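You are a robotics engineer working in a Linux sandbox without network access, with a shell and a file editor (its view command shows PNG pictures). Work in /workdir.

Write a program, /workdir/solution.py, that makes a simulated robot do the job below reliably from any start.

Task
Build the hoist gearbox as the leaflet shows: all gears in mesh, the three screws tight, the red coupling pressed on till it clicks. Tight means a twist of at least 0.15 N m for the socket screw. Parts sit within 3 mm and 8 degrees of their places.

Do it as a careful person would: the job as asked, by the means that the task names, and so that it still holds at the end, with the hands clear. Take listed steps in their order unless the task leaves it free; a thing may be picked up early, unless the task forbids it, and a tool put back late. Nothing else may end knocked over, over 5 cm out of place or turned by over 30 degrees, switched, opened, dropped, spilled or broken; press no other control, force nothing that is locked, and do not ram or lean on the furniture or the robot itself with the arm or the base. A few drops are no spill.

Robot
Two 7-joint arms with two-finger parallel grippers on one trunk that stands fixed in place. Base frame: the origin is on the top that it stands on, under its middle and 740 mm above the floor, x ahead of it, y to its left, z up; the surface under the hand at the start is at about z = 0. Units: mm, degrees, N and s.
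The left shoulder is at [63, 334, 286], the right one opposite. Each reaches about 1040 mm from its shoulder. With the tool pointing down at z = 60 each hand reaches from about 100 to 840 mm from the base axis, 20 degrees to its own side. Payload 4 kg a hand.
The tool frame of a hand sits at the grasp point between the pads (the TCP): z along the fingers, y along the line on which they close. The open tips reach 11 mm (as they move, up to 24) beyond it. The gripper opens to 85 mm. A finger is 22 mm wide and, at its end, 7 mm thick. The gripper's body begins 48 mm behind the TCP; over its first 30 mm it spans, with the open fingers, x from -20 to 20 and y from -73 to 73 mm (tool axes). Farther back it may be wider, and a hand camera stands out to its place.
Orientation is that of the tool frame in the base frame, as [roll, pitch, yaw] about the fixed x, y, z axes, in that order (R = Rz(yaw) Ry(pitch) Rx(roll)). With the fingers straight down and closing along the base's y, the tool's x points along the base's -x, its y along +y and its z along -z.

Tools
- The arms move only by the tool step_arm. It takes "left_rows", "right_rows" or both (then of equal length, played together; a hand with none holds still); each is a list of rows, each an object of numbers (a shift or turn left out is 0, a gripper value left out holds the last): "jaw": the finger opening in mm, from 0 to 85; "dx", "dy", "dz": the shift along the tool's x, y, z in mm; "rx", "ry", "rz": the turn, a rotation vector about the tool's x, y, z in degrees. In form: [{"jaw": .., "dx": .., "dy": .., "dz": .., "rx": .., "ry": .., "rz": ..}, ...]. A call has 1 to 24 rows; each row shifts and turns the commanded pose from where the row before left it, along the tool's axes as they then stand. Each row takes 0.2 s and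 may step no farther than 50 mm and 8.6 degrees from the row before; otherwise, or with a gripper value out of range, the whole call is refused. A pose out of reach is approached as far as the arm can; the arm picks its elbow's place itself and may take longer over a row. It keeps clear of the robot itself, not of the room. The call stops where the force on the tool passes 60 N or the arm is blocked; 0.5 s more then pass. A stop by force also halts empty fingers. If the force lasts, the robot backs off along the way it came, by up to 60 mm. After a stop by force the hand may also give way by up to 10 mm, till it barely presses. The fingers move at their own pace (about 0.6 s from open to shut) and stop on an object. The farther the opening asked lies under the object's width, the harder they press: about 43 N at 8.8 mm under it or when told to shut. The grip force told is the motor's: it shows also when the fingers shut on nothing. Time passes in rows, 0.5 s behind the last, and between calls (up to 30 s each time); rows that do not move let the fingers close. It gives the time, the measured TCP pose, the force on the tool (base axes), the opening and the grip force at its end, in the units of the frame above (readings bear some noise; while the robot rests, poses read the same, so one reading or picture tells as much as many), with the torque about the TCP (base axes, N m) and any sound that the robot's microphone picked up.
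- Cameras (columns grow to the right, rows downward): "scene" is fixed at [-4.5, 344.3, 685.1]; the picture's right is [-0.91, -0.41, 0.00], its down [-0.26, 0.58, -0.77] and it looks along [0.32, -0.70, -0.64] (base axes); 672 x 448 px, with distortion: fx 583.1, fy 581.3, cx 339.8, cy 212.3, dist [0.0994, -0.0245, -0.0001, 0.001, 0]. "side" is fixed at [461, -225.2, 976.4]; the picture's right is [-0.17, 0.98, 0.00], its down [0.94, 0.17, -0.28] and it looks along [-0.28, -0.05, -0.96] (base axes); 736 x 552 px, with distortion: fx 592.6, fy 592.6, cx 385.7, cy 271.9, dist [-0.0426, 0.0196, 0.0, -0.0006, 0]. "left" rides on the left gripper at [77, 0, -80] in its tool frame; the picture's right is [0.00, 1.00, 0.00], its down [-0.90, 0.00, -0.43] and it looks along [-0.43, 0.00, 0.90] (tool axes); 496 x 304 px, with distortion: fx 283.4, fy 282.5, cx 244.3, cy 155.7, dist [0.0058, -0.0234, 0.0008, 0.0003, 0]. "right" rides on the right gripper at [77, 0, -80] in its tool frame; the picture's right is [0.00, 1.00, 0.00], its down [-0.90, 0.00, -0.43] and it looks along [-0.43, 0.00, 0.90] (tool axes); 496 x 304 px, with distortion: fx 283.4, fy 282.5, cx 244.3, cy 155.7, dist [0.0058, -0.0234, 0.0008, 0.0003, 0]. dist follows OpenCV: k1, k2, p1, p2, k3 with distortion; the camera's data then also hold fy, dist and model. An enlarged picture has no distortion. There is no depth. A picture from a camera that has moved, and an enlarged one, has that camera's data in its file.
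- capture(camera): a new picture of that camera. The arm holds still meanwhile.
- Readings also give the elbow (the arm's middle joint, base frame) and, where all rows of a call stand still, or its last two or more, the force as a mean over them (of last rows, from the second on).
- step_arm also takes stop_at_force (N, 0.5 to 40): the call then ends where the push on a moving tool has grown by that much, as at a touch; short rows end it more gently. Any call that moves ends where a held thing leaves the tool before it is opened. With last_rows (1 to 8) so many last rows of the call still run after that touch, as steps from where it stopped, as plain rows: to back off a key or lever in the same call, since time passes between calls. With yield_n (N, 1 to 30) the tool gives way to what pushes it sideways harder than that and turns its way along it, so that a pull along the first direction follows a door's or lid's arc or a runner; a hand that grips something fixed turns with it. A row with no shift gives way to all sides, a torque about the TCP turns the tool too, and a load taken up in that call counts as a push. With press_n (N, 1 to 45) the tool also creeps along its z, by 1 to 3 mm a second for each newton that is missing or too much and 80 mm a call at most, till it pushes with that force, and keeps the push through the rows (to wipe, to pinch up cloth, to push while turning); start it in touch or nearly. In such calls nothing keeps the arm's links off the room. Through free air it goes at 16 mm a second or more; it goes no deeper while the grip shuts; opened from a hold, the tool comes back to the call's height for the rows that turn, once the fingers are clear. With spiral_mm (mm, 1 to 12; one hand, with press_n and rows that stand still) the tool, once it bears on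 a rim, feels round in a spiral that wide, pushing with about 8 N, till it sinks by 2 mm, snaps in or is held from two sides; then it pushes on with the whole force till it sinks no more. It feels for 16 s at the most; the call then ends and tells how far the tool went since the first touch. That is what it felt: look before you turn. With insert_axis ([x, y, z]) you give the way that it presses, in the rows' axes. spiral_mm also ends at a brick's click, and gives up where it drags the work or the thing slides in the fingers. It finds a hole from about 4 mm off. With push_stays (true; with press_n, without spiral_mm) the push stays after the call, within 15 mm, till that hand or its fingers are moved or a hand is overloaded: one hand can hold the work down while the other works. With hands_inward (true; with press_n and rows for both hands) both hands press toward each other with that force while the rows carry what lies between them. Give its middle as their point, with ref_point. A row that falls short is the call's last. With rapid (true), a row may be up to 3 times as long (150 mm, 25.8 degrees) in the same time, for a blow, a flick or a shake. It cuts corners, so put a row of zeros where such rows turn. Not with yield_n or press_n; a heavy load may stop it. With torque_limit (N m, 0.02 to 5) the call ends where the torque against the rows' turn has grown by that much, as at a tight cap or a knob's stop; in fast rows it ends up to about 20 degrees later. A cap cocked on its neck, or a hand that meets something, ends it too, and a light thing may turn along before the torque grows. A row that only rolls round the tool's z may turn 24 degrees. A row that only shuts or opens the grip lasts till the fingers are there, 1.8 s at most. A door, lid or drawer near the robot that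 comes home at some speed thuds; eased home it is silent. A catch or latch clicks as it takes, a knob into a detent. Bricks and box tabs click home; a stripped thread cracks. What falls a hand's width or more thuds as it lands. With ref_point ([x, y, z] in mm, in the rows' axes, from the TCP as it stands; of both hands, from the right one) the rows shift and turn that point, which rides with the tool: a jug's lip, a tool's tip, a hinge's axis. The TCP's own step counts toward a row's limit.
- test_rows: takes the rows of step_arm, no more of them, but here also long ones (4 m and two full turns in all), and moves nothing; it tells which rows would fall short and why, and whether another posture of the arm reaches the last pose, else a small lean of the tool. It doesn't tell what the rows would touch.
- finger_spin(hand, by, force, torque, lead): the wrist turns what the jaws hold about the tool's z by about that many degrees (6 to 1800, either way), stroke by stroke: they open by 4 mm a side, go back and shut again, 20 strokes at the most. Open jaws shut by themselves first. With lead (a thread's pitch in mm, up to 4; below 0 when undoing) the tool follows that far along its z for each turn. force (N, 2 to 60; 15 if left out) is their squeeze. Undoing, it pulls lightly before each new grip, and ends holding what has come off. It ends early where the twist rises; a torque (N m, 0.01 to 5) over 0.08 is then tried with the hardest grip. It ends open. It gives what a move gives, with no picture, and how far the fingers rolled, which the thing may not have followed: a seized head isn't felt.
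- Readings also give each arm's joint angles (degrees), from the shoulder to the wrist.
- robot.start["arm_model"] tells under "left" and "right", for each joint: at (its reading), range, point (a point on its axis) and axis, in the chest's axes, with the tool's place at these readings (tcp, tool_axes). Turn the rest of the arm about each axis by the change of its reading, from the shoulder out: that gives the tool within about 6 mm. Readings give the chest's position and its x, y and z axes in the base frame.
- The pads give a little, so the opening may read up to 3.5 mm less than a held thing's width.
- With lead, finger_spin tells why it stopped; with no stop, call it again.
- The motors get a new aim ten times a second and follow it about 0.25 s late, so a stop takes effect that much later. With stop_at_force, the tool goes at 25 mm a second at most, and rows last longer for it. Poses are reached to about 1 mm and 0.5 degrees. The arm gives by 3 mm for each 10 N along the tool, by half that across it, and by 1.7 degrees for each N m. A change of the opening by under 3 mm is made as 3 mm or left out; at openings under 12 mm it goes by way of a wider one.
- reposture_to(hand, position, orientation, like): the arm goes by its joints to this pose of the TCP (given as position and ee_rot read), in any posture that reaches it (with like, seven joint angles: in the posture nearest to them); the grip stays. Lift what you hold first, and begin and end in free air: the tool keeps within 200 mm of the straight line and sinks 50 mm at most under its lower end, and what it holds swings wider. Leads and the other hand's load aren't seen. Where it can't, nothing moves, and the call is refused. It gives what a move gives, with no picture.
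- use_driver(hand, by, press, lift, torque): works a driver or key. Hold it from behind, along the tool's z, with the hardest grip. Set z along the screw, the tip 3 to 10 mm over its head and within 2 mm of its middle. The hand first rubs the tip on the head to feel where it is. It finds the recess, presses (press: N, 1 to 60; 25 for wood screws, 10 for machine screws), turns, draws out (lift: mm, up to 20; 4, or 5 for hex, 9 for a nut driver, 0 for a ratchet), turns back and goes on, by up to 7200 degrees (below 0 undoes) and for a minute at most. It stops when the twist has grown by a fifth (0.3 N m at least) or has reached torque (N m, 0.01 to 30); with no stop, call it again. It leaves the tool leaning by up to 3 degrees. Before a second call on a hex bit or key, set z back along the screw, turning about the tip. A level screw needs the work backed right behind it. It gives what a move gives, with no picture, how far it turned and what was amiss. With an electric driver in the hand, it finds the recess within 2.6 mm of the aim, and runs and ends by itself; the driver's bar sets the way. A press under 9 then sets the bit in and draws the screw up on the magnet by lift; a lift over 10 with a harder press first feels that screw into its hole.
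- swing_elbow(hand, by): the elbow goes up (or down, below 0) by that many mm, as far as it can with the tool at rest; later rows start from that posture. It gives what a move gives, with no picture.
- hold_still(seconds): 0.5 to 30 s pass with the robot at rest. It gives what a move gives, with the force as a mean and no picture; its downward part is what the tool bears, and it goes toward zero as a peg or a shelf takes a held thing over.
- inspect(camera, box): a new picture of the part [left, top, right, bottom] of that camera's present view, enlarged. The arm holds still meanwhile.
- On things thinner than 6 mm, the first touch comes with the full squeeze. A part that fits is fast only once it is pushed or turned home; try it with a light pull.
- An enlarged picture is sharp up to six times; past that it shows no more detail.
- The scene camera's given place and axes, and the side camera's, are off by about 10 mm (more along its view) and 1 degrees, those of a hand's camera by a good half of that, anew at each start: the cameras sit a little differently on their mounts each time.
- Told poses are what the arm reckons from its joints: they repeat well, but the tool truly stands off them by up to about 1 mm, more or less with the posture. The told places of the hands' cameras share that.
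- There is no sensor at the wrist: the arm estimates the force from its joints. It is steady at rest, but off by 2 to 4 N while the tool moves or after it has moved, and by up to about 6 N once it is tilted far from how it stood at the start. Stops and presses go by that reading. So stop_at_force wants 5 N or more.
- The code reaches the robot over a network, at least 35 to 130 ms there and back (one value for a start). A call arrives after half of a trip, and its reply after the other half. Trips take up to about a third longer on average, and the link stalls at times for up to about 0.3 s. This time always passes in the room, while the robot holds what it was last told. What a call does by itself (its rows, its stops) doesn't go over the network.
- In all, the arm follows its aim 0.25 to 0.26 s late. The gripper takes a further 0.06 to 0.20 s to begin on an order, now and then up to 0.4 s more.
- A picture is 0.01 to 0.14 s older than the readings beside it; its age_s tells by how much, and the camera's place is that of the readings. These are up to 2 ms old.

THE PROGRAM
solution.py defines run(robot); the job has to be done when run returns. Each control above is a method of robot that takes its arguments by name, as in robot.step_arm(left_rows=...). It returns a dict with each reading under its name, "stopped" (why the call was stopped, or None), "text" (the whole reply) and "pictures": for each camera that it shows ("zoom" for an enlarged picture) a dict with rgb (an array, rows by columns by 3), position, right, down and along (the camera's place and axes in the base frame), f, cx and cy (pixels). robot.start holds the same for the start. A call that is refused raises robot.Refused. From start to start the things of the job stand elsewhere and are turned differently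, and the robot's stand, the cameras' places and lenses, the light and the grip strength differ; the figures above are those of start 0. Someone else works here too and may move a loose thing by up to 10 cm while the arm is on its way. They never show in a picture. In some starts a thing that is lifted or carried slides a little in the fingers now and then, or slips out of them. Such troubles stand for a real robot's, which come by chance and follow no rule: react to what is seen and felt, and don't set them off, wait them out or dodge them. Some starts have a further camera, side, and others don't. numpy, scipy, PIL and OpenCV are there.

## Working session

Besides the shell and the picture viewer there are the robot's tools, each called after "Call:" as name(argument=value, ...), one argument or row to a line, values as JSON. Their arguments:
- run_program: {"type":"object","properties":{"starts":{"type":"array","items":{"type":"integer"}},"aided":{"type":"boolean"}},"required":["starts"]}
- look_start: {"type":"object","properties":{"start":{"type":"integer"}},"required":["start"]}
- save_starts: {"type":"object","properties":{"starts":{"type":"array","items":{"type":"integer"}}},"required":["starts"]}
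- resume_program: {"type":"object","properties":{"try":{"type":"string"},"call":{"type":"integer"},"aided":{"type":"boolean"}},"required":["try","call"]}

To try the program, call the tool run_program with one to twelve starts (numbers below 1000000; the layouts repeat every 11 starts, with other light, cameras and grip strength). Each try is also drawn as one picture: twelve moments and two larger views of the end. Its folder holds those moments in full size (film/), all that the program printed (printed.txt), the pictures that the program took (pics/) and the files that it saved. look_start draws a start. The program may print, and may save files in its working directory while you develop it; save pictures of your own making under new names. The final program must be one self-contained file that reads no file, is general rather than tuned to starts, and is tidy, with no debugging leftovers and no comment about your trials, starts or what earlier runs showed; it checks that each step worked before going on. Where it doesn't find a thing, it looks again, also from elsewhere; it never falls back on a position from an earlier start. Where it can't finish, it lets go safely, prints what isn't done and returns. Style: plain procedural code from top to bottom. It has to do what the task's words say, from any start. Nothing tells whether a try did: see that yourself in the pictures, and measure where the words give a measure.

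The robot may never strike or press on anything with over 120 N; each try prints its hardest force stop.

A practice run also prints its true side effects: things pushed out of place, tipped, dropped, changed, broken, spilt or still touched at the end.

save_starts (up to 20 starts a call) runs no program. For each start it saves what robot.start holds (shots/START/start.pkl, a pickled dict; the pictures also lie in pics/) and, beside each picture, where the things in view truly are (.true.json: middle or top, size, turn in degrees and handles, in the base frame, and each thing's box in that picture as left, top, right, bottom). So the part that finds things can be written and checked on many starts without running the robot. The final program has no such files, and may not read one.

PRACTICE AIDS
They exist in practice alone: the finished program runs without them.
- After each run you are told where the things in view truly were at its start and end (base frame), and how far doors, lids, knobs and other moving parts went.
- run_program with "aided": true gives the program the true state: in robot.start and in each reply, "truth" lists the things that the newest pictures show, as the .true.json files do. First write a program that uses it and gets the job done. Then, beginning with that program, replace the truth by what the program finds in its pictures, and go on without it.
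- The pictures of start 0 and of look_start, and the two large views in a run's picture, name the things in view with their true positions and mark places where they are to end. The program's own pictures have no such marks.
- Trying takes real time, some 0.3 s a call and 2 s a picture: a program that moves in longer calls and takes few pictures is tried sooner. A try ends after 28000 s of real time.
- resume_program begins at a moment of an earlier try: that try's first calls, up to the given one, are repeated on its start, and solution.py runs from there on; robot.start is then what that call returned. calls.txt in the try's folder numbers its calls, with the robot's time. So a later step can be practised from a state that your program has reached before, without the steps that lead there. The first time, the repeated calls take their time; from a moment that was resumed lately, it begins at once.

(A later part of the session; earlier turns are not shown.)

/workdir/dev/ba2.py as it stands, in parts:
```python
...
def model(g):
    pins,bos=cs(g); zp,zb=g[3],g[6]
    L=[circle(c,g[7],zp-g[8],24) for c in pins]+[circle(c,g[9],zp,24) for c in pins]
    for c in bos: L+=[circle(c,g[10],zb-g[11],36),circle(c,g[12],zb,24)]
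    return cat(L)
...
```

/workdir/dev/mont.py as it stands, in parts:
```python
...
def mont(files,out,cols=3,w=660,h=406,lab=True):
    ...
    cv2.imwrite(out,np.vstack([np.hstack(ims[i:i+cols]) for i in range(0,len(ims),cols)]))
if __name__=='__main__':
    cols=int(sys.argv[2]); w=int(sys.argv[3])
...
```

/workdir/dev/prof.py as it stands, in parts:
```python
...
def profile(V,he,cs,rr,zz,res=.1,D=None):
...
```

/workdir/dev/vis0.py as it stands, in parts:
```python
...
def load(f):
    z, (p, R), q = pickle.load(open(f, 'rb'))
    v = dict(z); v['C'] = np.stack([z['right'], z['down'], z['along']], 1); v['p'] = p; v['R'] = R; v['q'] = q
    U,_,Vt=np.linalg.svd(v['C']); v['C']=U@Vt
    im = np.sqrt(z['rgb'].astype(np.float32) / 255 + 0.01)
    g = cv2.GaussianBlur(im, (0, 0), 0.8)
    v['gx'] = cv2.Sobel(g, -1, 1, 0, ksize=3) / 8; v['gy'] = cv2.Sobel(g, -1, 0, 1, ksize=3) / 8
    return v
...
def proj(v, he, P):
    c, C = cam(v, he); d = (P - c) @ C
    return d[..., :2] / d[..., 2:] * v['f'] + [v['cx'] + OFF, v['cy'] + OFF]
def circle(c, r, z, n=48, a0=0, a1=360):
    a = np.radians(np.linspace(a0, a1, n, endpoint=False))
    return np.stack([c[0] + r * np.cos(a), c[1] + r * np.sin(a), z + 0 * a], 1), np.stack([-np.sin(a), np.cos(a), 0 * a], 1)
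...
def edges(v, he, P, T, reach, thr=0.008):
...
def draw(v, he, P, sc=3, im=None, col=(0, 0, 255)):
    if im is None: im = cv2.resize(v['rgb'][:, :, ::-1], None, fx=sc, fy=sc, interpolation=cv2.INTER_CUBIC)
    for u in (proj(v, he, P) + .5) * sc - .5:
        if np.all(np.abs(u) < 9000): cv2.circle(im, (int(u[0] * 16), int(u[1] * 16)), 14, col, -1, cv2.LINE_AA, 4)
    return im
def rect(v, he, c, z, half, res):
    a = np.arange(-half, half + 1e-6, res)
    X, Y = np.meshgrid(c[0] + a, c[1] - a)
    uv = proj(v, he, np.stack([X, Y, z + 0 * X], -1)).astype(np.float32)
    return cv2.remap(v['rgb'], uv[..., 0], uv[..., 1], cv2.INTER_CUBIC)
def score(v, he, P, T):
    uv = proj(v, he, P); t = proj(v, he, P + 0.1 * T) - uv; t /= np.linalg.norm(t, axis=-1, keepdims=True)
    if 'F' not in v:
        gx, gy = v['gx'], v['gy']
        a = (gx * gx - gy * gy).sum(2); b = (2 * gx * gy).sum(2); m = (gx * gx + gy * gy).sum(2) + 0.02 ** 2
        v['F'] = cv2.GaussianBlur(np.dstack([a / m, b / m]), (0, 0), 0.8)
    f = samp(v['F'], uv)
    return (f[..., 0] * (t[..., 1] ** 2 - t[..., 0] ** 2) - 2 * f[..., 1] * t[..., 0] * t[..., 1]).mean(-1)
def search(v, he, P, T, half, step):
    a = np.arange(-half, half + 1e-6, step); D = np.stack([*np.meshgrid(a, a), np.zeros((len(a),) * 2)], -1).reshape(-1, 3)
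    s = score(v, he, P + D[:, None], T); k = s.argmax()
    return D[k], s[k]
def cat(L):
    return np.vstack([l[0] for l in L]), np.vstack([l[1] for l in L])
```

View /workdir/v/b.png

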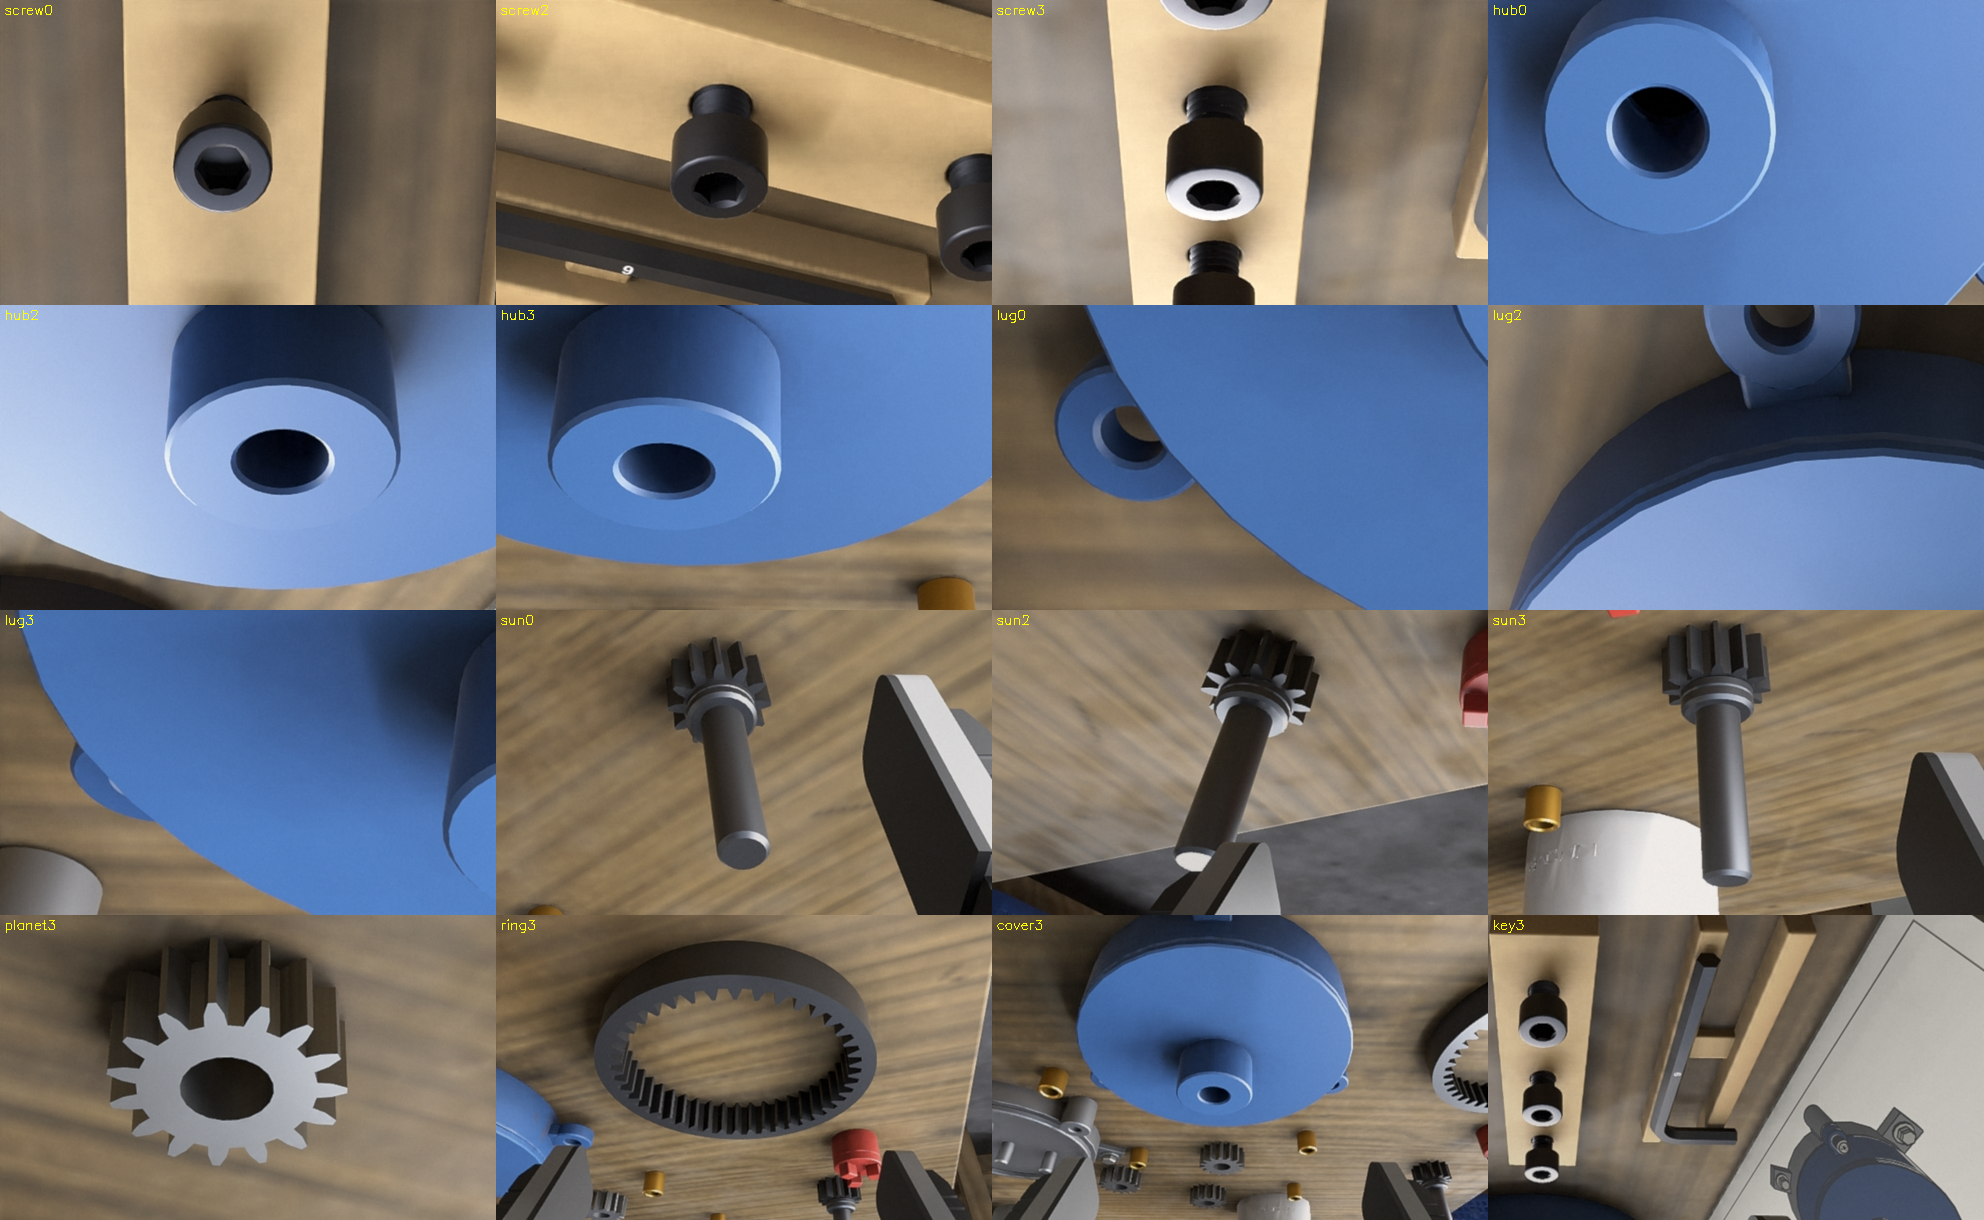

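```bash
cd /workdir; cat > dev/parts.py <<'EOF'
import sys; sys.path.insert(0,'/workdir/dev')
from prof import *
np.set_printoptions(suppress=True,linewidth=200)
d0='/workdir/runs/007_start12/'
he,g=pickle.load(open('/workdir/dev/he12.pkl','rb'))
def locate(name,c,circs,half=4):
    V=[load(d0+f'{name}{i}.pkl') for i in range(6)]
    P,T=cat([circle(c,r,z,36) for r,z in circs])
    a=np.arange(-half,half+.01,.25); D=np.stack(np.meshgrid(a,a,np.arange(-2,2.1,.5)),-1).reshape(-1,3)
    s=sum(score(v,he,P+D[:,None],T) for v in V); d=D[s.argmax()]
    print(name,'at',c+d[:2],'dz',d[2],round(s.max()/6,2))
    return V,np.array(c)+d[:2]
for name,c,circs,rr,zz in [('bush',[334,-156],[(7.9,15.7),(5.2,15.7)],(4,10),(-2,19)),('bushb',[252,-342],[(7.9,15.7),(5.2,15.7)],(4,10),(-2,19)),
    ('screw',[395,-75],[(6.3,33.7),(3.7,34)],(2,8),(14,37)),('hub',[384,-280],[(6.5,53.5),(16,53.5)],(4,20),(30,57)),
    ('lug',[342.6,-208.2],[(4.5,7.5),(10.5,7.5)],(3,13),(-2,12)),('sun',[188,-477],[(4.8,76),(6,75)],(3,13),(12,79)),
    ('coup',[267,-500],[(15,21),(15,0)],(12,17),(-2,25)),('planet',[216,-269],[(8.3,16)],(6,24),(12,19)),('ring',[383,-460],[(62,18)],(48,65),(-2,21))]:
    V,c=locate(name,np.array(c,float),circs)
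    print('   ',profile(V,he,[c],rr,zz,res=.1 if zz[1]-zz[0]<40 else .2)[0])
    if name=='hub':
        print('   cover',profile([load(d0+f'cover{i}.pkl') for i in range(6)],he,[c],(62,75),(-2,42),res=.2)[0])
ims=[]
for name,c,z,half in [('planet0',(216,-269),16,25),('sun0',(188,-477),16,25),('ring0',(383,-460+45),18,25),('coup0',(267,-500),29,25)]:
    im=rect(load(d0+name+'.pkl'),he,c,z,half,.1)[:,:,::-1].copy()
    for k in range(0,501,50): cv2.line(im,(k,247),(k,253),(0,0,255)); cv2.line(im,(247,k),(253,k),(0,0,255))
    ims.append(im)
mont(ims,'/workdir/v/a.png',4,501,501)
EOF
python3 dev/parts.py
```

```text
bush at [ 333.25 -155.75] dz 0.0 0.41
    [(0.18, 8.0, 15.5), (0.18, 7.2, 16.4), (0.18, 5.3, 15.5), (0.17, 6.0, 16.5), (0.16, 8.1, 0.7), (0.15, 5.7, 16.8), (0.14, 5.1, 17.7), (0.14, 4.7, 13.5), (0.13, 4.5, 18.2), (0.13, 4.4, 13.3)]
bushb at [ 251.75 -342.5 ] dz -0.5 0.64
    [(0.24, 5.3, 15.3), (0.22, 6.2, 16.9), (0.21, 8.1, 15.4), (0.21, 4.4, 15.8), (0.21, 4.4, 14.7), (0.2, 7.1, 16.3), (0.2, 5.0, 13.9), (0.19, 7.1, 14.3), (0.18, 6.1, 14.3), (0.17, 9.2, 1.3)]
screw at [394.75 -75.25] dz 0.5 0.68
    [(0.3, 6.2, 34.1), (0.3, 3.7, 34.2), (0.23, 3.2, 33.5), (0.22, 6.6, 26.0), (0.21, 2.6, 35.1), (0.2, 4.7, 19.2), (0.18, 4.1, 17.3), (0.18, 3.4, 31.5), (0.18, 2.6, 31.3), (0.18, 2.2, 14.9)]
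hub at [ 388.   -282.75] dz -0.5 0.07
    [(0.09, 6.8, 32.3), (0.09, 6.7, 51.9), (0.09, 6.5, 53.1), (0.08, 13.7, 37.9), (0.08, 13.1, 39.1), (0.08, 10.7, 39.1), (0.08, 7.5, 54.3), (0.08, 7.4, 33.2), (0.08, 7.3, 35.3), (0.08, 6.9, 43.1)]
   cover [(0.11, 74.8, 41.0), (0.11, 74.8, 36.4), (0.11, 74.8, 33.0), (0.11, 71.2, 38.2), (0.1, 70.6, 41.4), (0.1, 69.8, 37.4), (0.09, 74.2, 34.4), (0.09, 74.0, 39.8), (0.09, 73.8, 38.4), (0.09, 73.8, 29.4)]
lug at [ 338.6 -212.2] dz -2.0 0.03
    [(0.05, 4.6, 5.8), (0.05, 3.6, 8.1), (0.04, 6.0, 2.0), (0.04, 5.2, 3.9), (0.04, 4.7, 7.3), (0.04, 4.1, 9.8), (0.04, 3.0, 8.2), (0.03, 12.2, 1.5), (0.03, 10.9, 5.5), (0.03, 10.6, 6.9)]
sun at [ 186.75 -476.25] dz 1.0 0.41
    [(0.26, 12.0, 20.2), (0.25, 12.2, 22.8), (0.25, 10.8, 18.6), (0.25, 5.8, 76.0), (0.23, 12.8, 19.8), (0.23, 12.0, 19.0), (0.23, 11.6, 16.2), (0.23, 10.8, 24.2), (0.22, 11.6, 22.0), (0.22, 10.6, 17.0)]
coup at [ 266.75 -499.5 ] dz -0.5 0.45
    [(0.28, 14.6, 21.3), (0.22, 15.3, 15.6), (0.21, 15.1, 0.7), (0.21, 14.8, 14.9), (0.17, 14.3, 14.4), (0.16, 14.2, 19.8), (0.14, 14.4, -0.6), (0.14, 14.1, 22.4)]
planet at [ 215.5 -268.5] dz 0.0 0.62
    [(0.2, 7.8, 15.9), (0.2, 7.2, 15.2), (0.19, 8.1, 15.0), (0.16, 6.6, 14.2), (0.15, 7.1, 16.9), (0.15, 6.5, 17.5), (0.14, 7.4, 12.2), (0.14, 7.3, 13.0), (0.13, 6.5, 16.2), (0.13, 6.4, 18.9)]
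ring at [ 383.  -459.5] dz 0.0 0.75
    [(0.72, 62.3, 18.0)]
```

View /workdir/v/a.png

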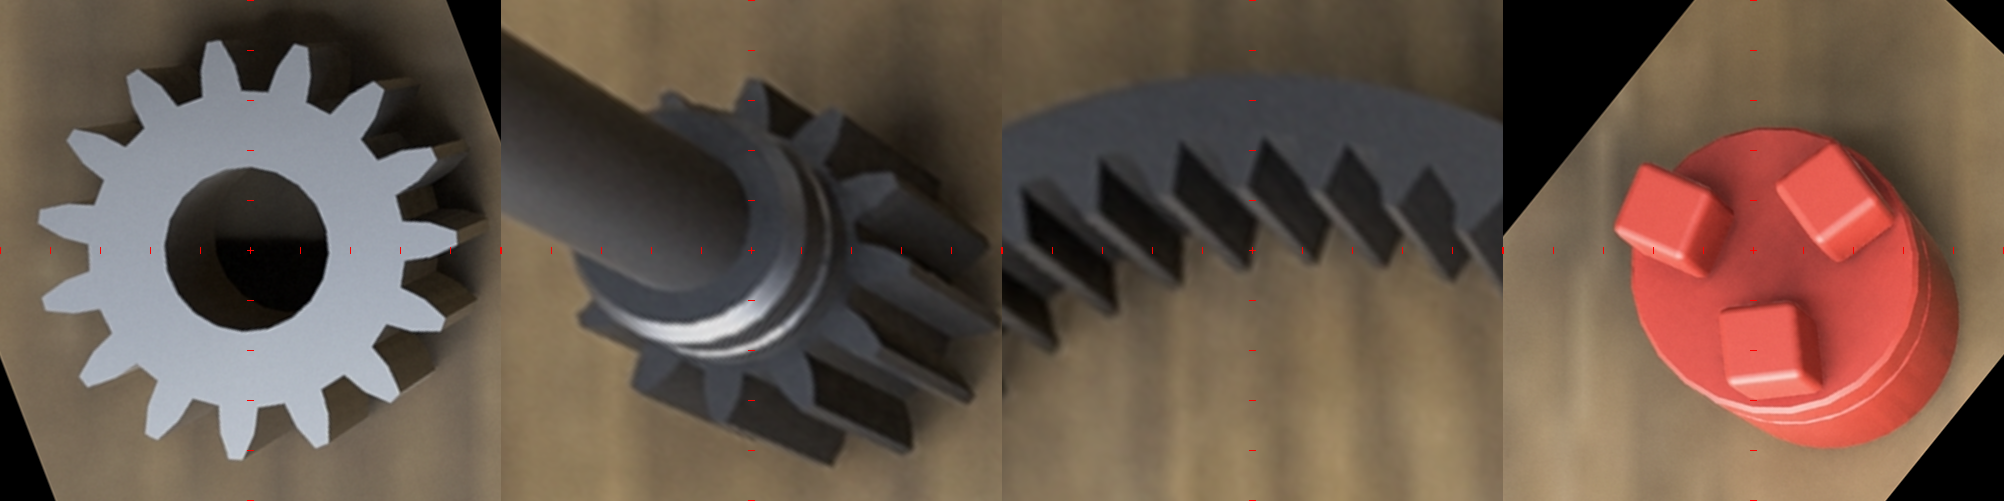

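```bash
cd /workdir; cat > dev/parts2.py <<'EOF'
import sys; sys.path.insert(0,'/workdir/dev')
from prof import *
np.set_printoptions(suppress=True,linewidth=200)
d0='/workdir/runs/007_start12/'
he,g=pickle.load(open('/workdir/dev/he12.pkl','rb'))
def poly(pts,z,k=2):
    pts=np.array(pts); a=pts[:-1]; b=pts[1:]; f=(np.arange(k)+.5)/k
    P=(a[:,None]+(b-a)[:,None]*f[:,None]).reshape(-1,2); T=np.repeat((b-a)/np.linalg.norm(b-a,axis=1,keepdims=True),k,0)
    return np.c_[P,np.full(len(P),z)],np.c_[T,np.zeros(len(P))]
def rotz(M,a,c=(0,0)):
    R=Rot.from_euler('z',a,degrees=True).as_matrix(); return M[0]@R.T+[c[0],c[1],0],M[1]@R.T
def gear(n,z,r0,w0,r1,w1,r2,w2):
    a=2*np.pi/n; nx=np.array([r0*np.cos(a)+w0*np.sin(a),r0*np.sin(a)-w0*np.cos(a)])
    t=poly([(r0,-w0),(r1,-w1),(r2,-w2),(r2,w2),(r1,w1),(r0,w0),nx],z)
    return cat([rotz(t,360/n*i) for i in range(n)])
def fitm(name,model,g,c,nsym,idx=range(6),half=3):
    V=[load(d0+f'{name}{i}.pkl') for i in idx]; g=np.array(g,float)
    best=max(((sum(search(v,he,*rotz(model(g),a,c),half,.5)[1] for v in V[:2]),a) for a in np.linspace(0,360/nsym,12 if nsym>1 else 1,endpoint=False)))
    yaw=best[1]; D=np.array([search(v,he,*rotz(model(g),yaw,c),half,.25)[0] for v in V])
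    for reach in (5,3,2.5,2,2):
        P,T=rotz(model(g),yaw,c); E=[edges(v,he,P+d,T,reach) for v,d in zip(V,D)]
        g0=g.copy()
        def res(x):
            P,T=rotz(model(x[1:1+len(g)]),x[0],c); D=x[1+len(g):].reshape(-1,3)
            return np.concatenate([((proj(v,he,P+d)-e[0])*e[1]).sum(1)[e[2]] for v,e,d in zip(V,E,D)]+[D[:,2]*3,(D-D.mean(0)).ravel()*3,(x[1:1+len(g)]-g0)*2])
        r=least_squares(res,np.r_[yaw,g,D.ravel()],loss='cauchy',f_scale=1); yaw=r.x[0]; g=r.x[1:1+len(g)]; D=r.x[1+len(g):].reshape(-1,3)
    print(name,'yaw',round(yaw,1),g.round(2),'c',(c+D.mean(0)[:2]).round(2),'spread',D.std(0).round(2),np.median(np.abs(r.fun)).round(2))
    P,T=rotz(model(g),yaw,c)
    return V,D,draw(V[0],he,P+D[0],2)
if __name__=='__main__':
    ims=[]; O=(0,0)
    ims.append(fitm('planet',lambda g:cat([gear(15,*g[:7]),circle(O,g[7],g[0])]),[16,15.6,1.85,18.5,1.6,20.9,.7,8.2],(215.5,-268.5),15)[2])
    ims.append(fitm('ring',lambda g:cat([gear(42,*g[:7]),circle(O,g[7],g[0],120)]),[18,55.6,2.6,53,1.7,50.4,.8,62.3],(383,-459.5),42)[2])
    ims.append(fitm('sun',lambda g:cat([gear(12,*g[:7]),circle(O,g[7],g[8]),circle(O,g[9],g[10]),circle(O,g[11],g[12]),circle(O,g[13],g[14])]),[16,11.9,1.7,14.8,1.55,17.2,.7,4.8,76,6,74.8,10.8,24,12,22.8],(187,-476.5),12)[2])
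    ims.append(fitm('bush',lambda g:cat([circle(O,g[0],g[1]),circle(O,g[2],g[3]),circle(O,g[4],g[3]),circle(O,g[5],g[6])]),[8,15.5,7.1,16.4,6.1,5.25,15.5],(333.3,-155.7),1)[2])
    V=[load(d0+f'hub{i}.pkl') for i in range(6)]
    d=search(V[0],he,*cat([circle((384,-280),r,53.5) for r in (7,16)]),16,.5); print(d); c=np.array([384,-280])+d[0][:2]
    V,D,im=fitm('hub',lambda g:cat([circle(O,g[0],g[1]),circle(O,g[2],g[3]),circle(O,g[4],g[3]),circle(O,g[5],g[6])]),[17,53,16,54,7.3,6.4,53],c,1); ims.append(im)
    print(profile(V,he,[c],(4,20),(30,57),D=D)[0])
    c=c+D.mean(0)[:2]
    print('   cover',profile([load(d0+f'cover{i}.pkl') for i in range(6)],he,[c],(62,75),(-2,42),res=.2)[0])
    V=[load(d0+f'lug{i}.pkl') for i in (0,1,2,4)]
    l=c+82.9*np.array([-.5,.866]); print(l,profile(V,he,[l],(3,13),(-2,14))[0])
    ims.append(draw(V[2],he,cat([circle(l,r,z) for r,z in [(4.5,7),(5.5,8),(10,8),(11,7)]])[0],2))
    mont(ims,'/workdir/v/a.png',3,660,406)
EOF
python3 dev/parts2.py
```

```text
planet yaw 3.1 [15.74 15.79  2.   18.38  1.75 21.1   0.72  8.13] c [ 215.2  -268.61] spread [0.48 0.26 0.05] 0.23
ring yaw 5.9 [18.06 55.74  2.75 53.07  1.72 50.61  0.84 62.24] c [ 383.05 -459.42] spread [0.19 0.12 0.12] 0.25
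sun yaw 24.2 [16.04 12.04  1.99 14.75  1.73 17.31  0.74  5.77 76.29  7.02 75.05 10.29 24.19 11.53 22.82] c [ 186.95 -476.96] spread [0.17 0.18 0.18] 0.25
bush yaw 3.3 [ 8.05 15.4   7.21 16.33  6.07  5.23 15.43] c [ 332.92 -155.28] spread [0.14 0.22 0.1 ] 0.23
(array([6., 9., 0.]), np.float64(0.31618442244041806))
hub yaw -0.1 [18.21 54.31 17.91 53.61  7.48  6.84 52.15] c [ 389.65 -270.  ] spread [0.2  0.21 1.37] 0.38
[(0.52, 7.5, 53.6), (0.51, 18.2, 54.3), (0.49, 8.4, 54.3), (0.44, 19.1, 53.5)]
   cover [(0.54, 70.4, 32.0)]
[ 348.19561515 -198.21087628] [(0.13, 3.6, 13.2), (0.11, 3.9, 12.1), (0.1, 4.1, 9.8), (0.09, 11.6, 12.5), (0.09, 4.4, 9.0), (0.09, 3.6, 10.9), (0.08, 11.3, 13.2), (0.08, 5.1, 8.6), (0.08, 5.0, 13.8), (0.08, 3.3, 12.1)]
```

View /workdir/v/a.png

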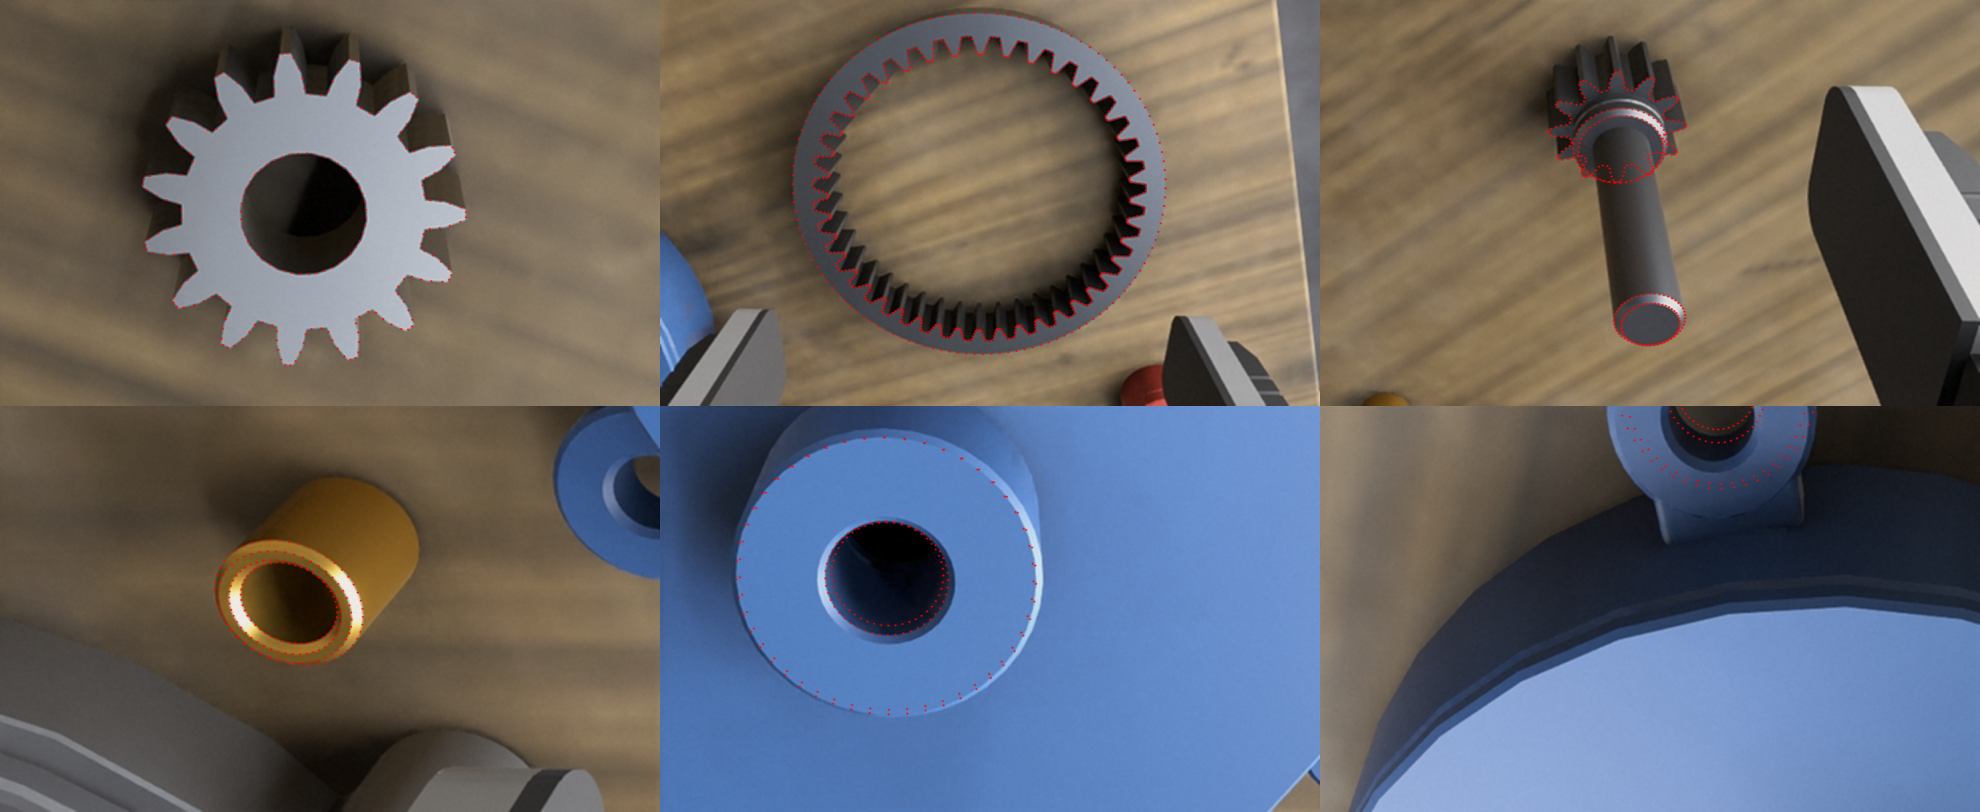

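```bash
cd /workdir; cat > dev/parts3.py <<'EOF'
import sys; sys.path.insert(0,'/workdir/dev')
from parts2 import *
import vis0
O=(0,0); ims=[]
V=[load(d0+f'lug{i}.pkl') for i in (0,1,2,4,5)]
l=np.array([390-41.45,-270+71.8]); print('lug',profile(V,he,[l],(3,14),(6,22))[0])
V=[load(d0+f'cover{i}.pkl') for i in range(6)]
print('cover',profile(V,he,[(389.8,-270)],(66,74),(-2,36),res=.1)[0])
def dogs(g):
    a,b,w,z=g[:4]
    return cat([rotz(poly([(a,-w),(b,-w),(b,w),(a,w),(a,-w)],z,5),k*120) for k in range(3)]+[circle(O,g[4],g[5])])
V,D,im=fitm('coup',dogs,[5.8,13.8,4,28.8,14.6,21.2],(266.8,-499.5),3); ims.append(im)
print(profile(V,he,[(266.8,-499.5)],(12,17),(-2,25),D=D)[0])
V,D,im=fitm('screw',lambda g:cat([circle(O,g[0],g[1]),circle(O,g[2],g[3])]),[6.2,34,3.7,34.1],(394.8,-75.2),1); ims.append(im)
print(profile(V,he,[(394.8,-75.2)],(2,8),(14,37),D=D)[0])
# fingers, start 1
he1=pickle.load(open('/workdir/dev/he1.pkl','rb'))[0]
for j,w,tip in ((85,85.3,11),(40,39.5,22),(16,15.6,24),(0,0,24)):
    v=load(f'/workdir/runs/005_start1/fing{j}.pkl')
    pts=[]
    for s in (-1,1):
        for y in (w/2,w/2+7.5):
            pts+=[(11,s*y,z) for z in np.arange(tip-37.5,tip+.1,2.5)]
        pts+=[(x,s*w/2,tip) for x in np.arange(-11,11,2)]
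        pts+=[(x,s*(w/2+13.5),tip-10) for x in np.arange(-11,11.1,2)]
    if j!=16: ims.append(draw(v,he1,np.array(pts)@v['R'].T+v['p'],2))
v=load('/workdir/runs/005_start1/g0.pkl'); pts=[]
for x in (-40,-70):
    for y in (-22,22):
        for z in np.arange(-110,-59,5): pts.append((x,y,z))
for x in (65,90):
    for y in (-12,12):
        for z in np.arange(-92,-67,4): pts.append((x,y,z))
pts+=[(0,y,z) for y in (-46,46) for z in range(-25,12,4)]
ims.append(draw(v,np.zeros(6),np.array(pts)@v['R'].T+v['p'],2))
mont(ims,'/workdir/v/a.png',3,660,406)
EOF
python3 dev/parts3.py
```

```text
lug [(0.17, 4.0, 15.7), (0.15, 4.8, 16.9), (0.15, 4.2, 18.4), (0.13, 11.8, 15.1), (0.13, 4.3, 14.4), (0.13, 3.9, 13.3), (0.12, 10.4, 19.2), (0.11, 10.7, 16.7), (0.11, 10.5, 15.7), (0.11, 9.7, 17.1)]
cover [(0.6, 70.3, 32.1), (0.46, 71.0, 31.3)]
coup yaw 36.8 [ 5.71 13.44  3.87 28.32 14.59 21.05] c [ 266.54 -499.52] spread [0.26 0.18 0.69] 0.55
[(0.36, 15.0, 20.4), (0.33, 14.6, 21.1), (0.28, 15.1, 0.7), (0.26, 15.3, 15.4), (0.26, 15.0, 15.8), (0.22, 14.7, 14.7), (0.2, 15.6, 16.5)]
screw yaw 1.7 [ 6.26 34.07  3.71 34.23] c [394.8  -75.29] spread [0.14 0.25 0.13] 0.43
[(0.4, 3.7, 34.2), (0.39, 6.2, 34.1), (0.28, 6.6, 26.1), (0.26, 4.6, 19.0), (0.26, 3.1, 33.7)]
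```

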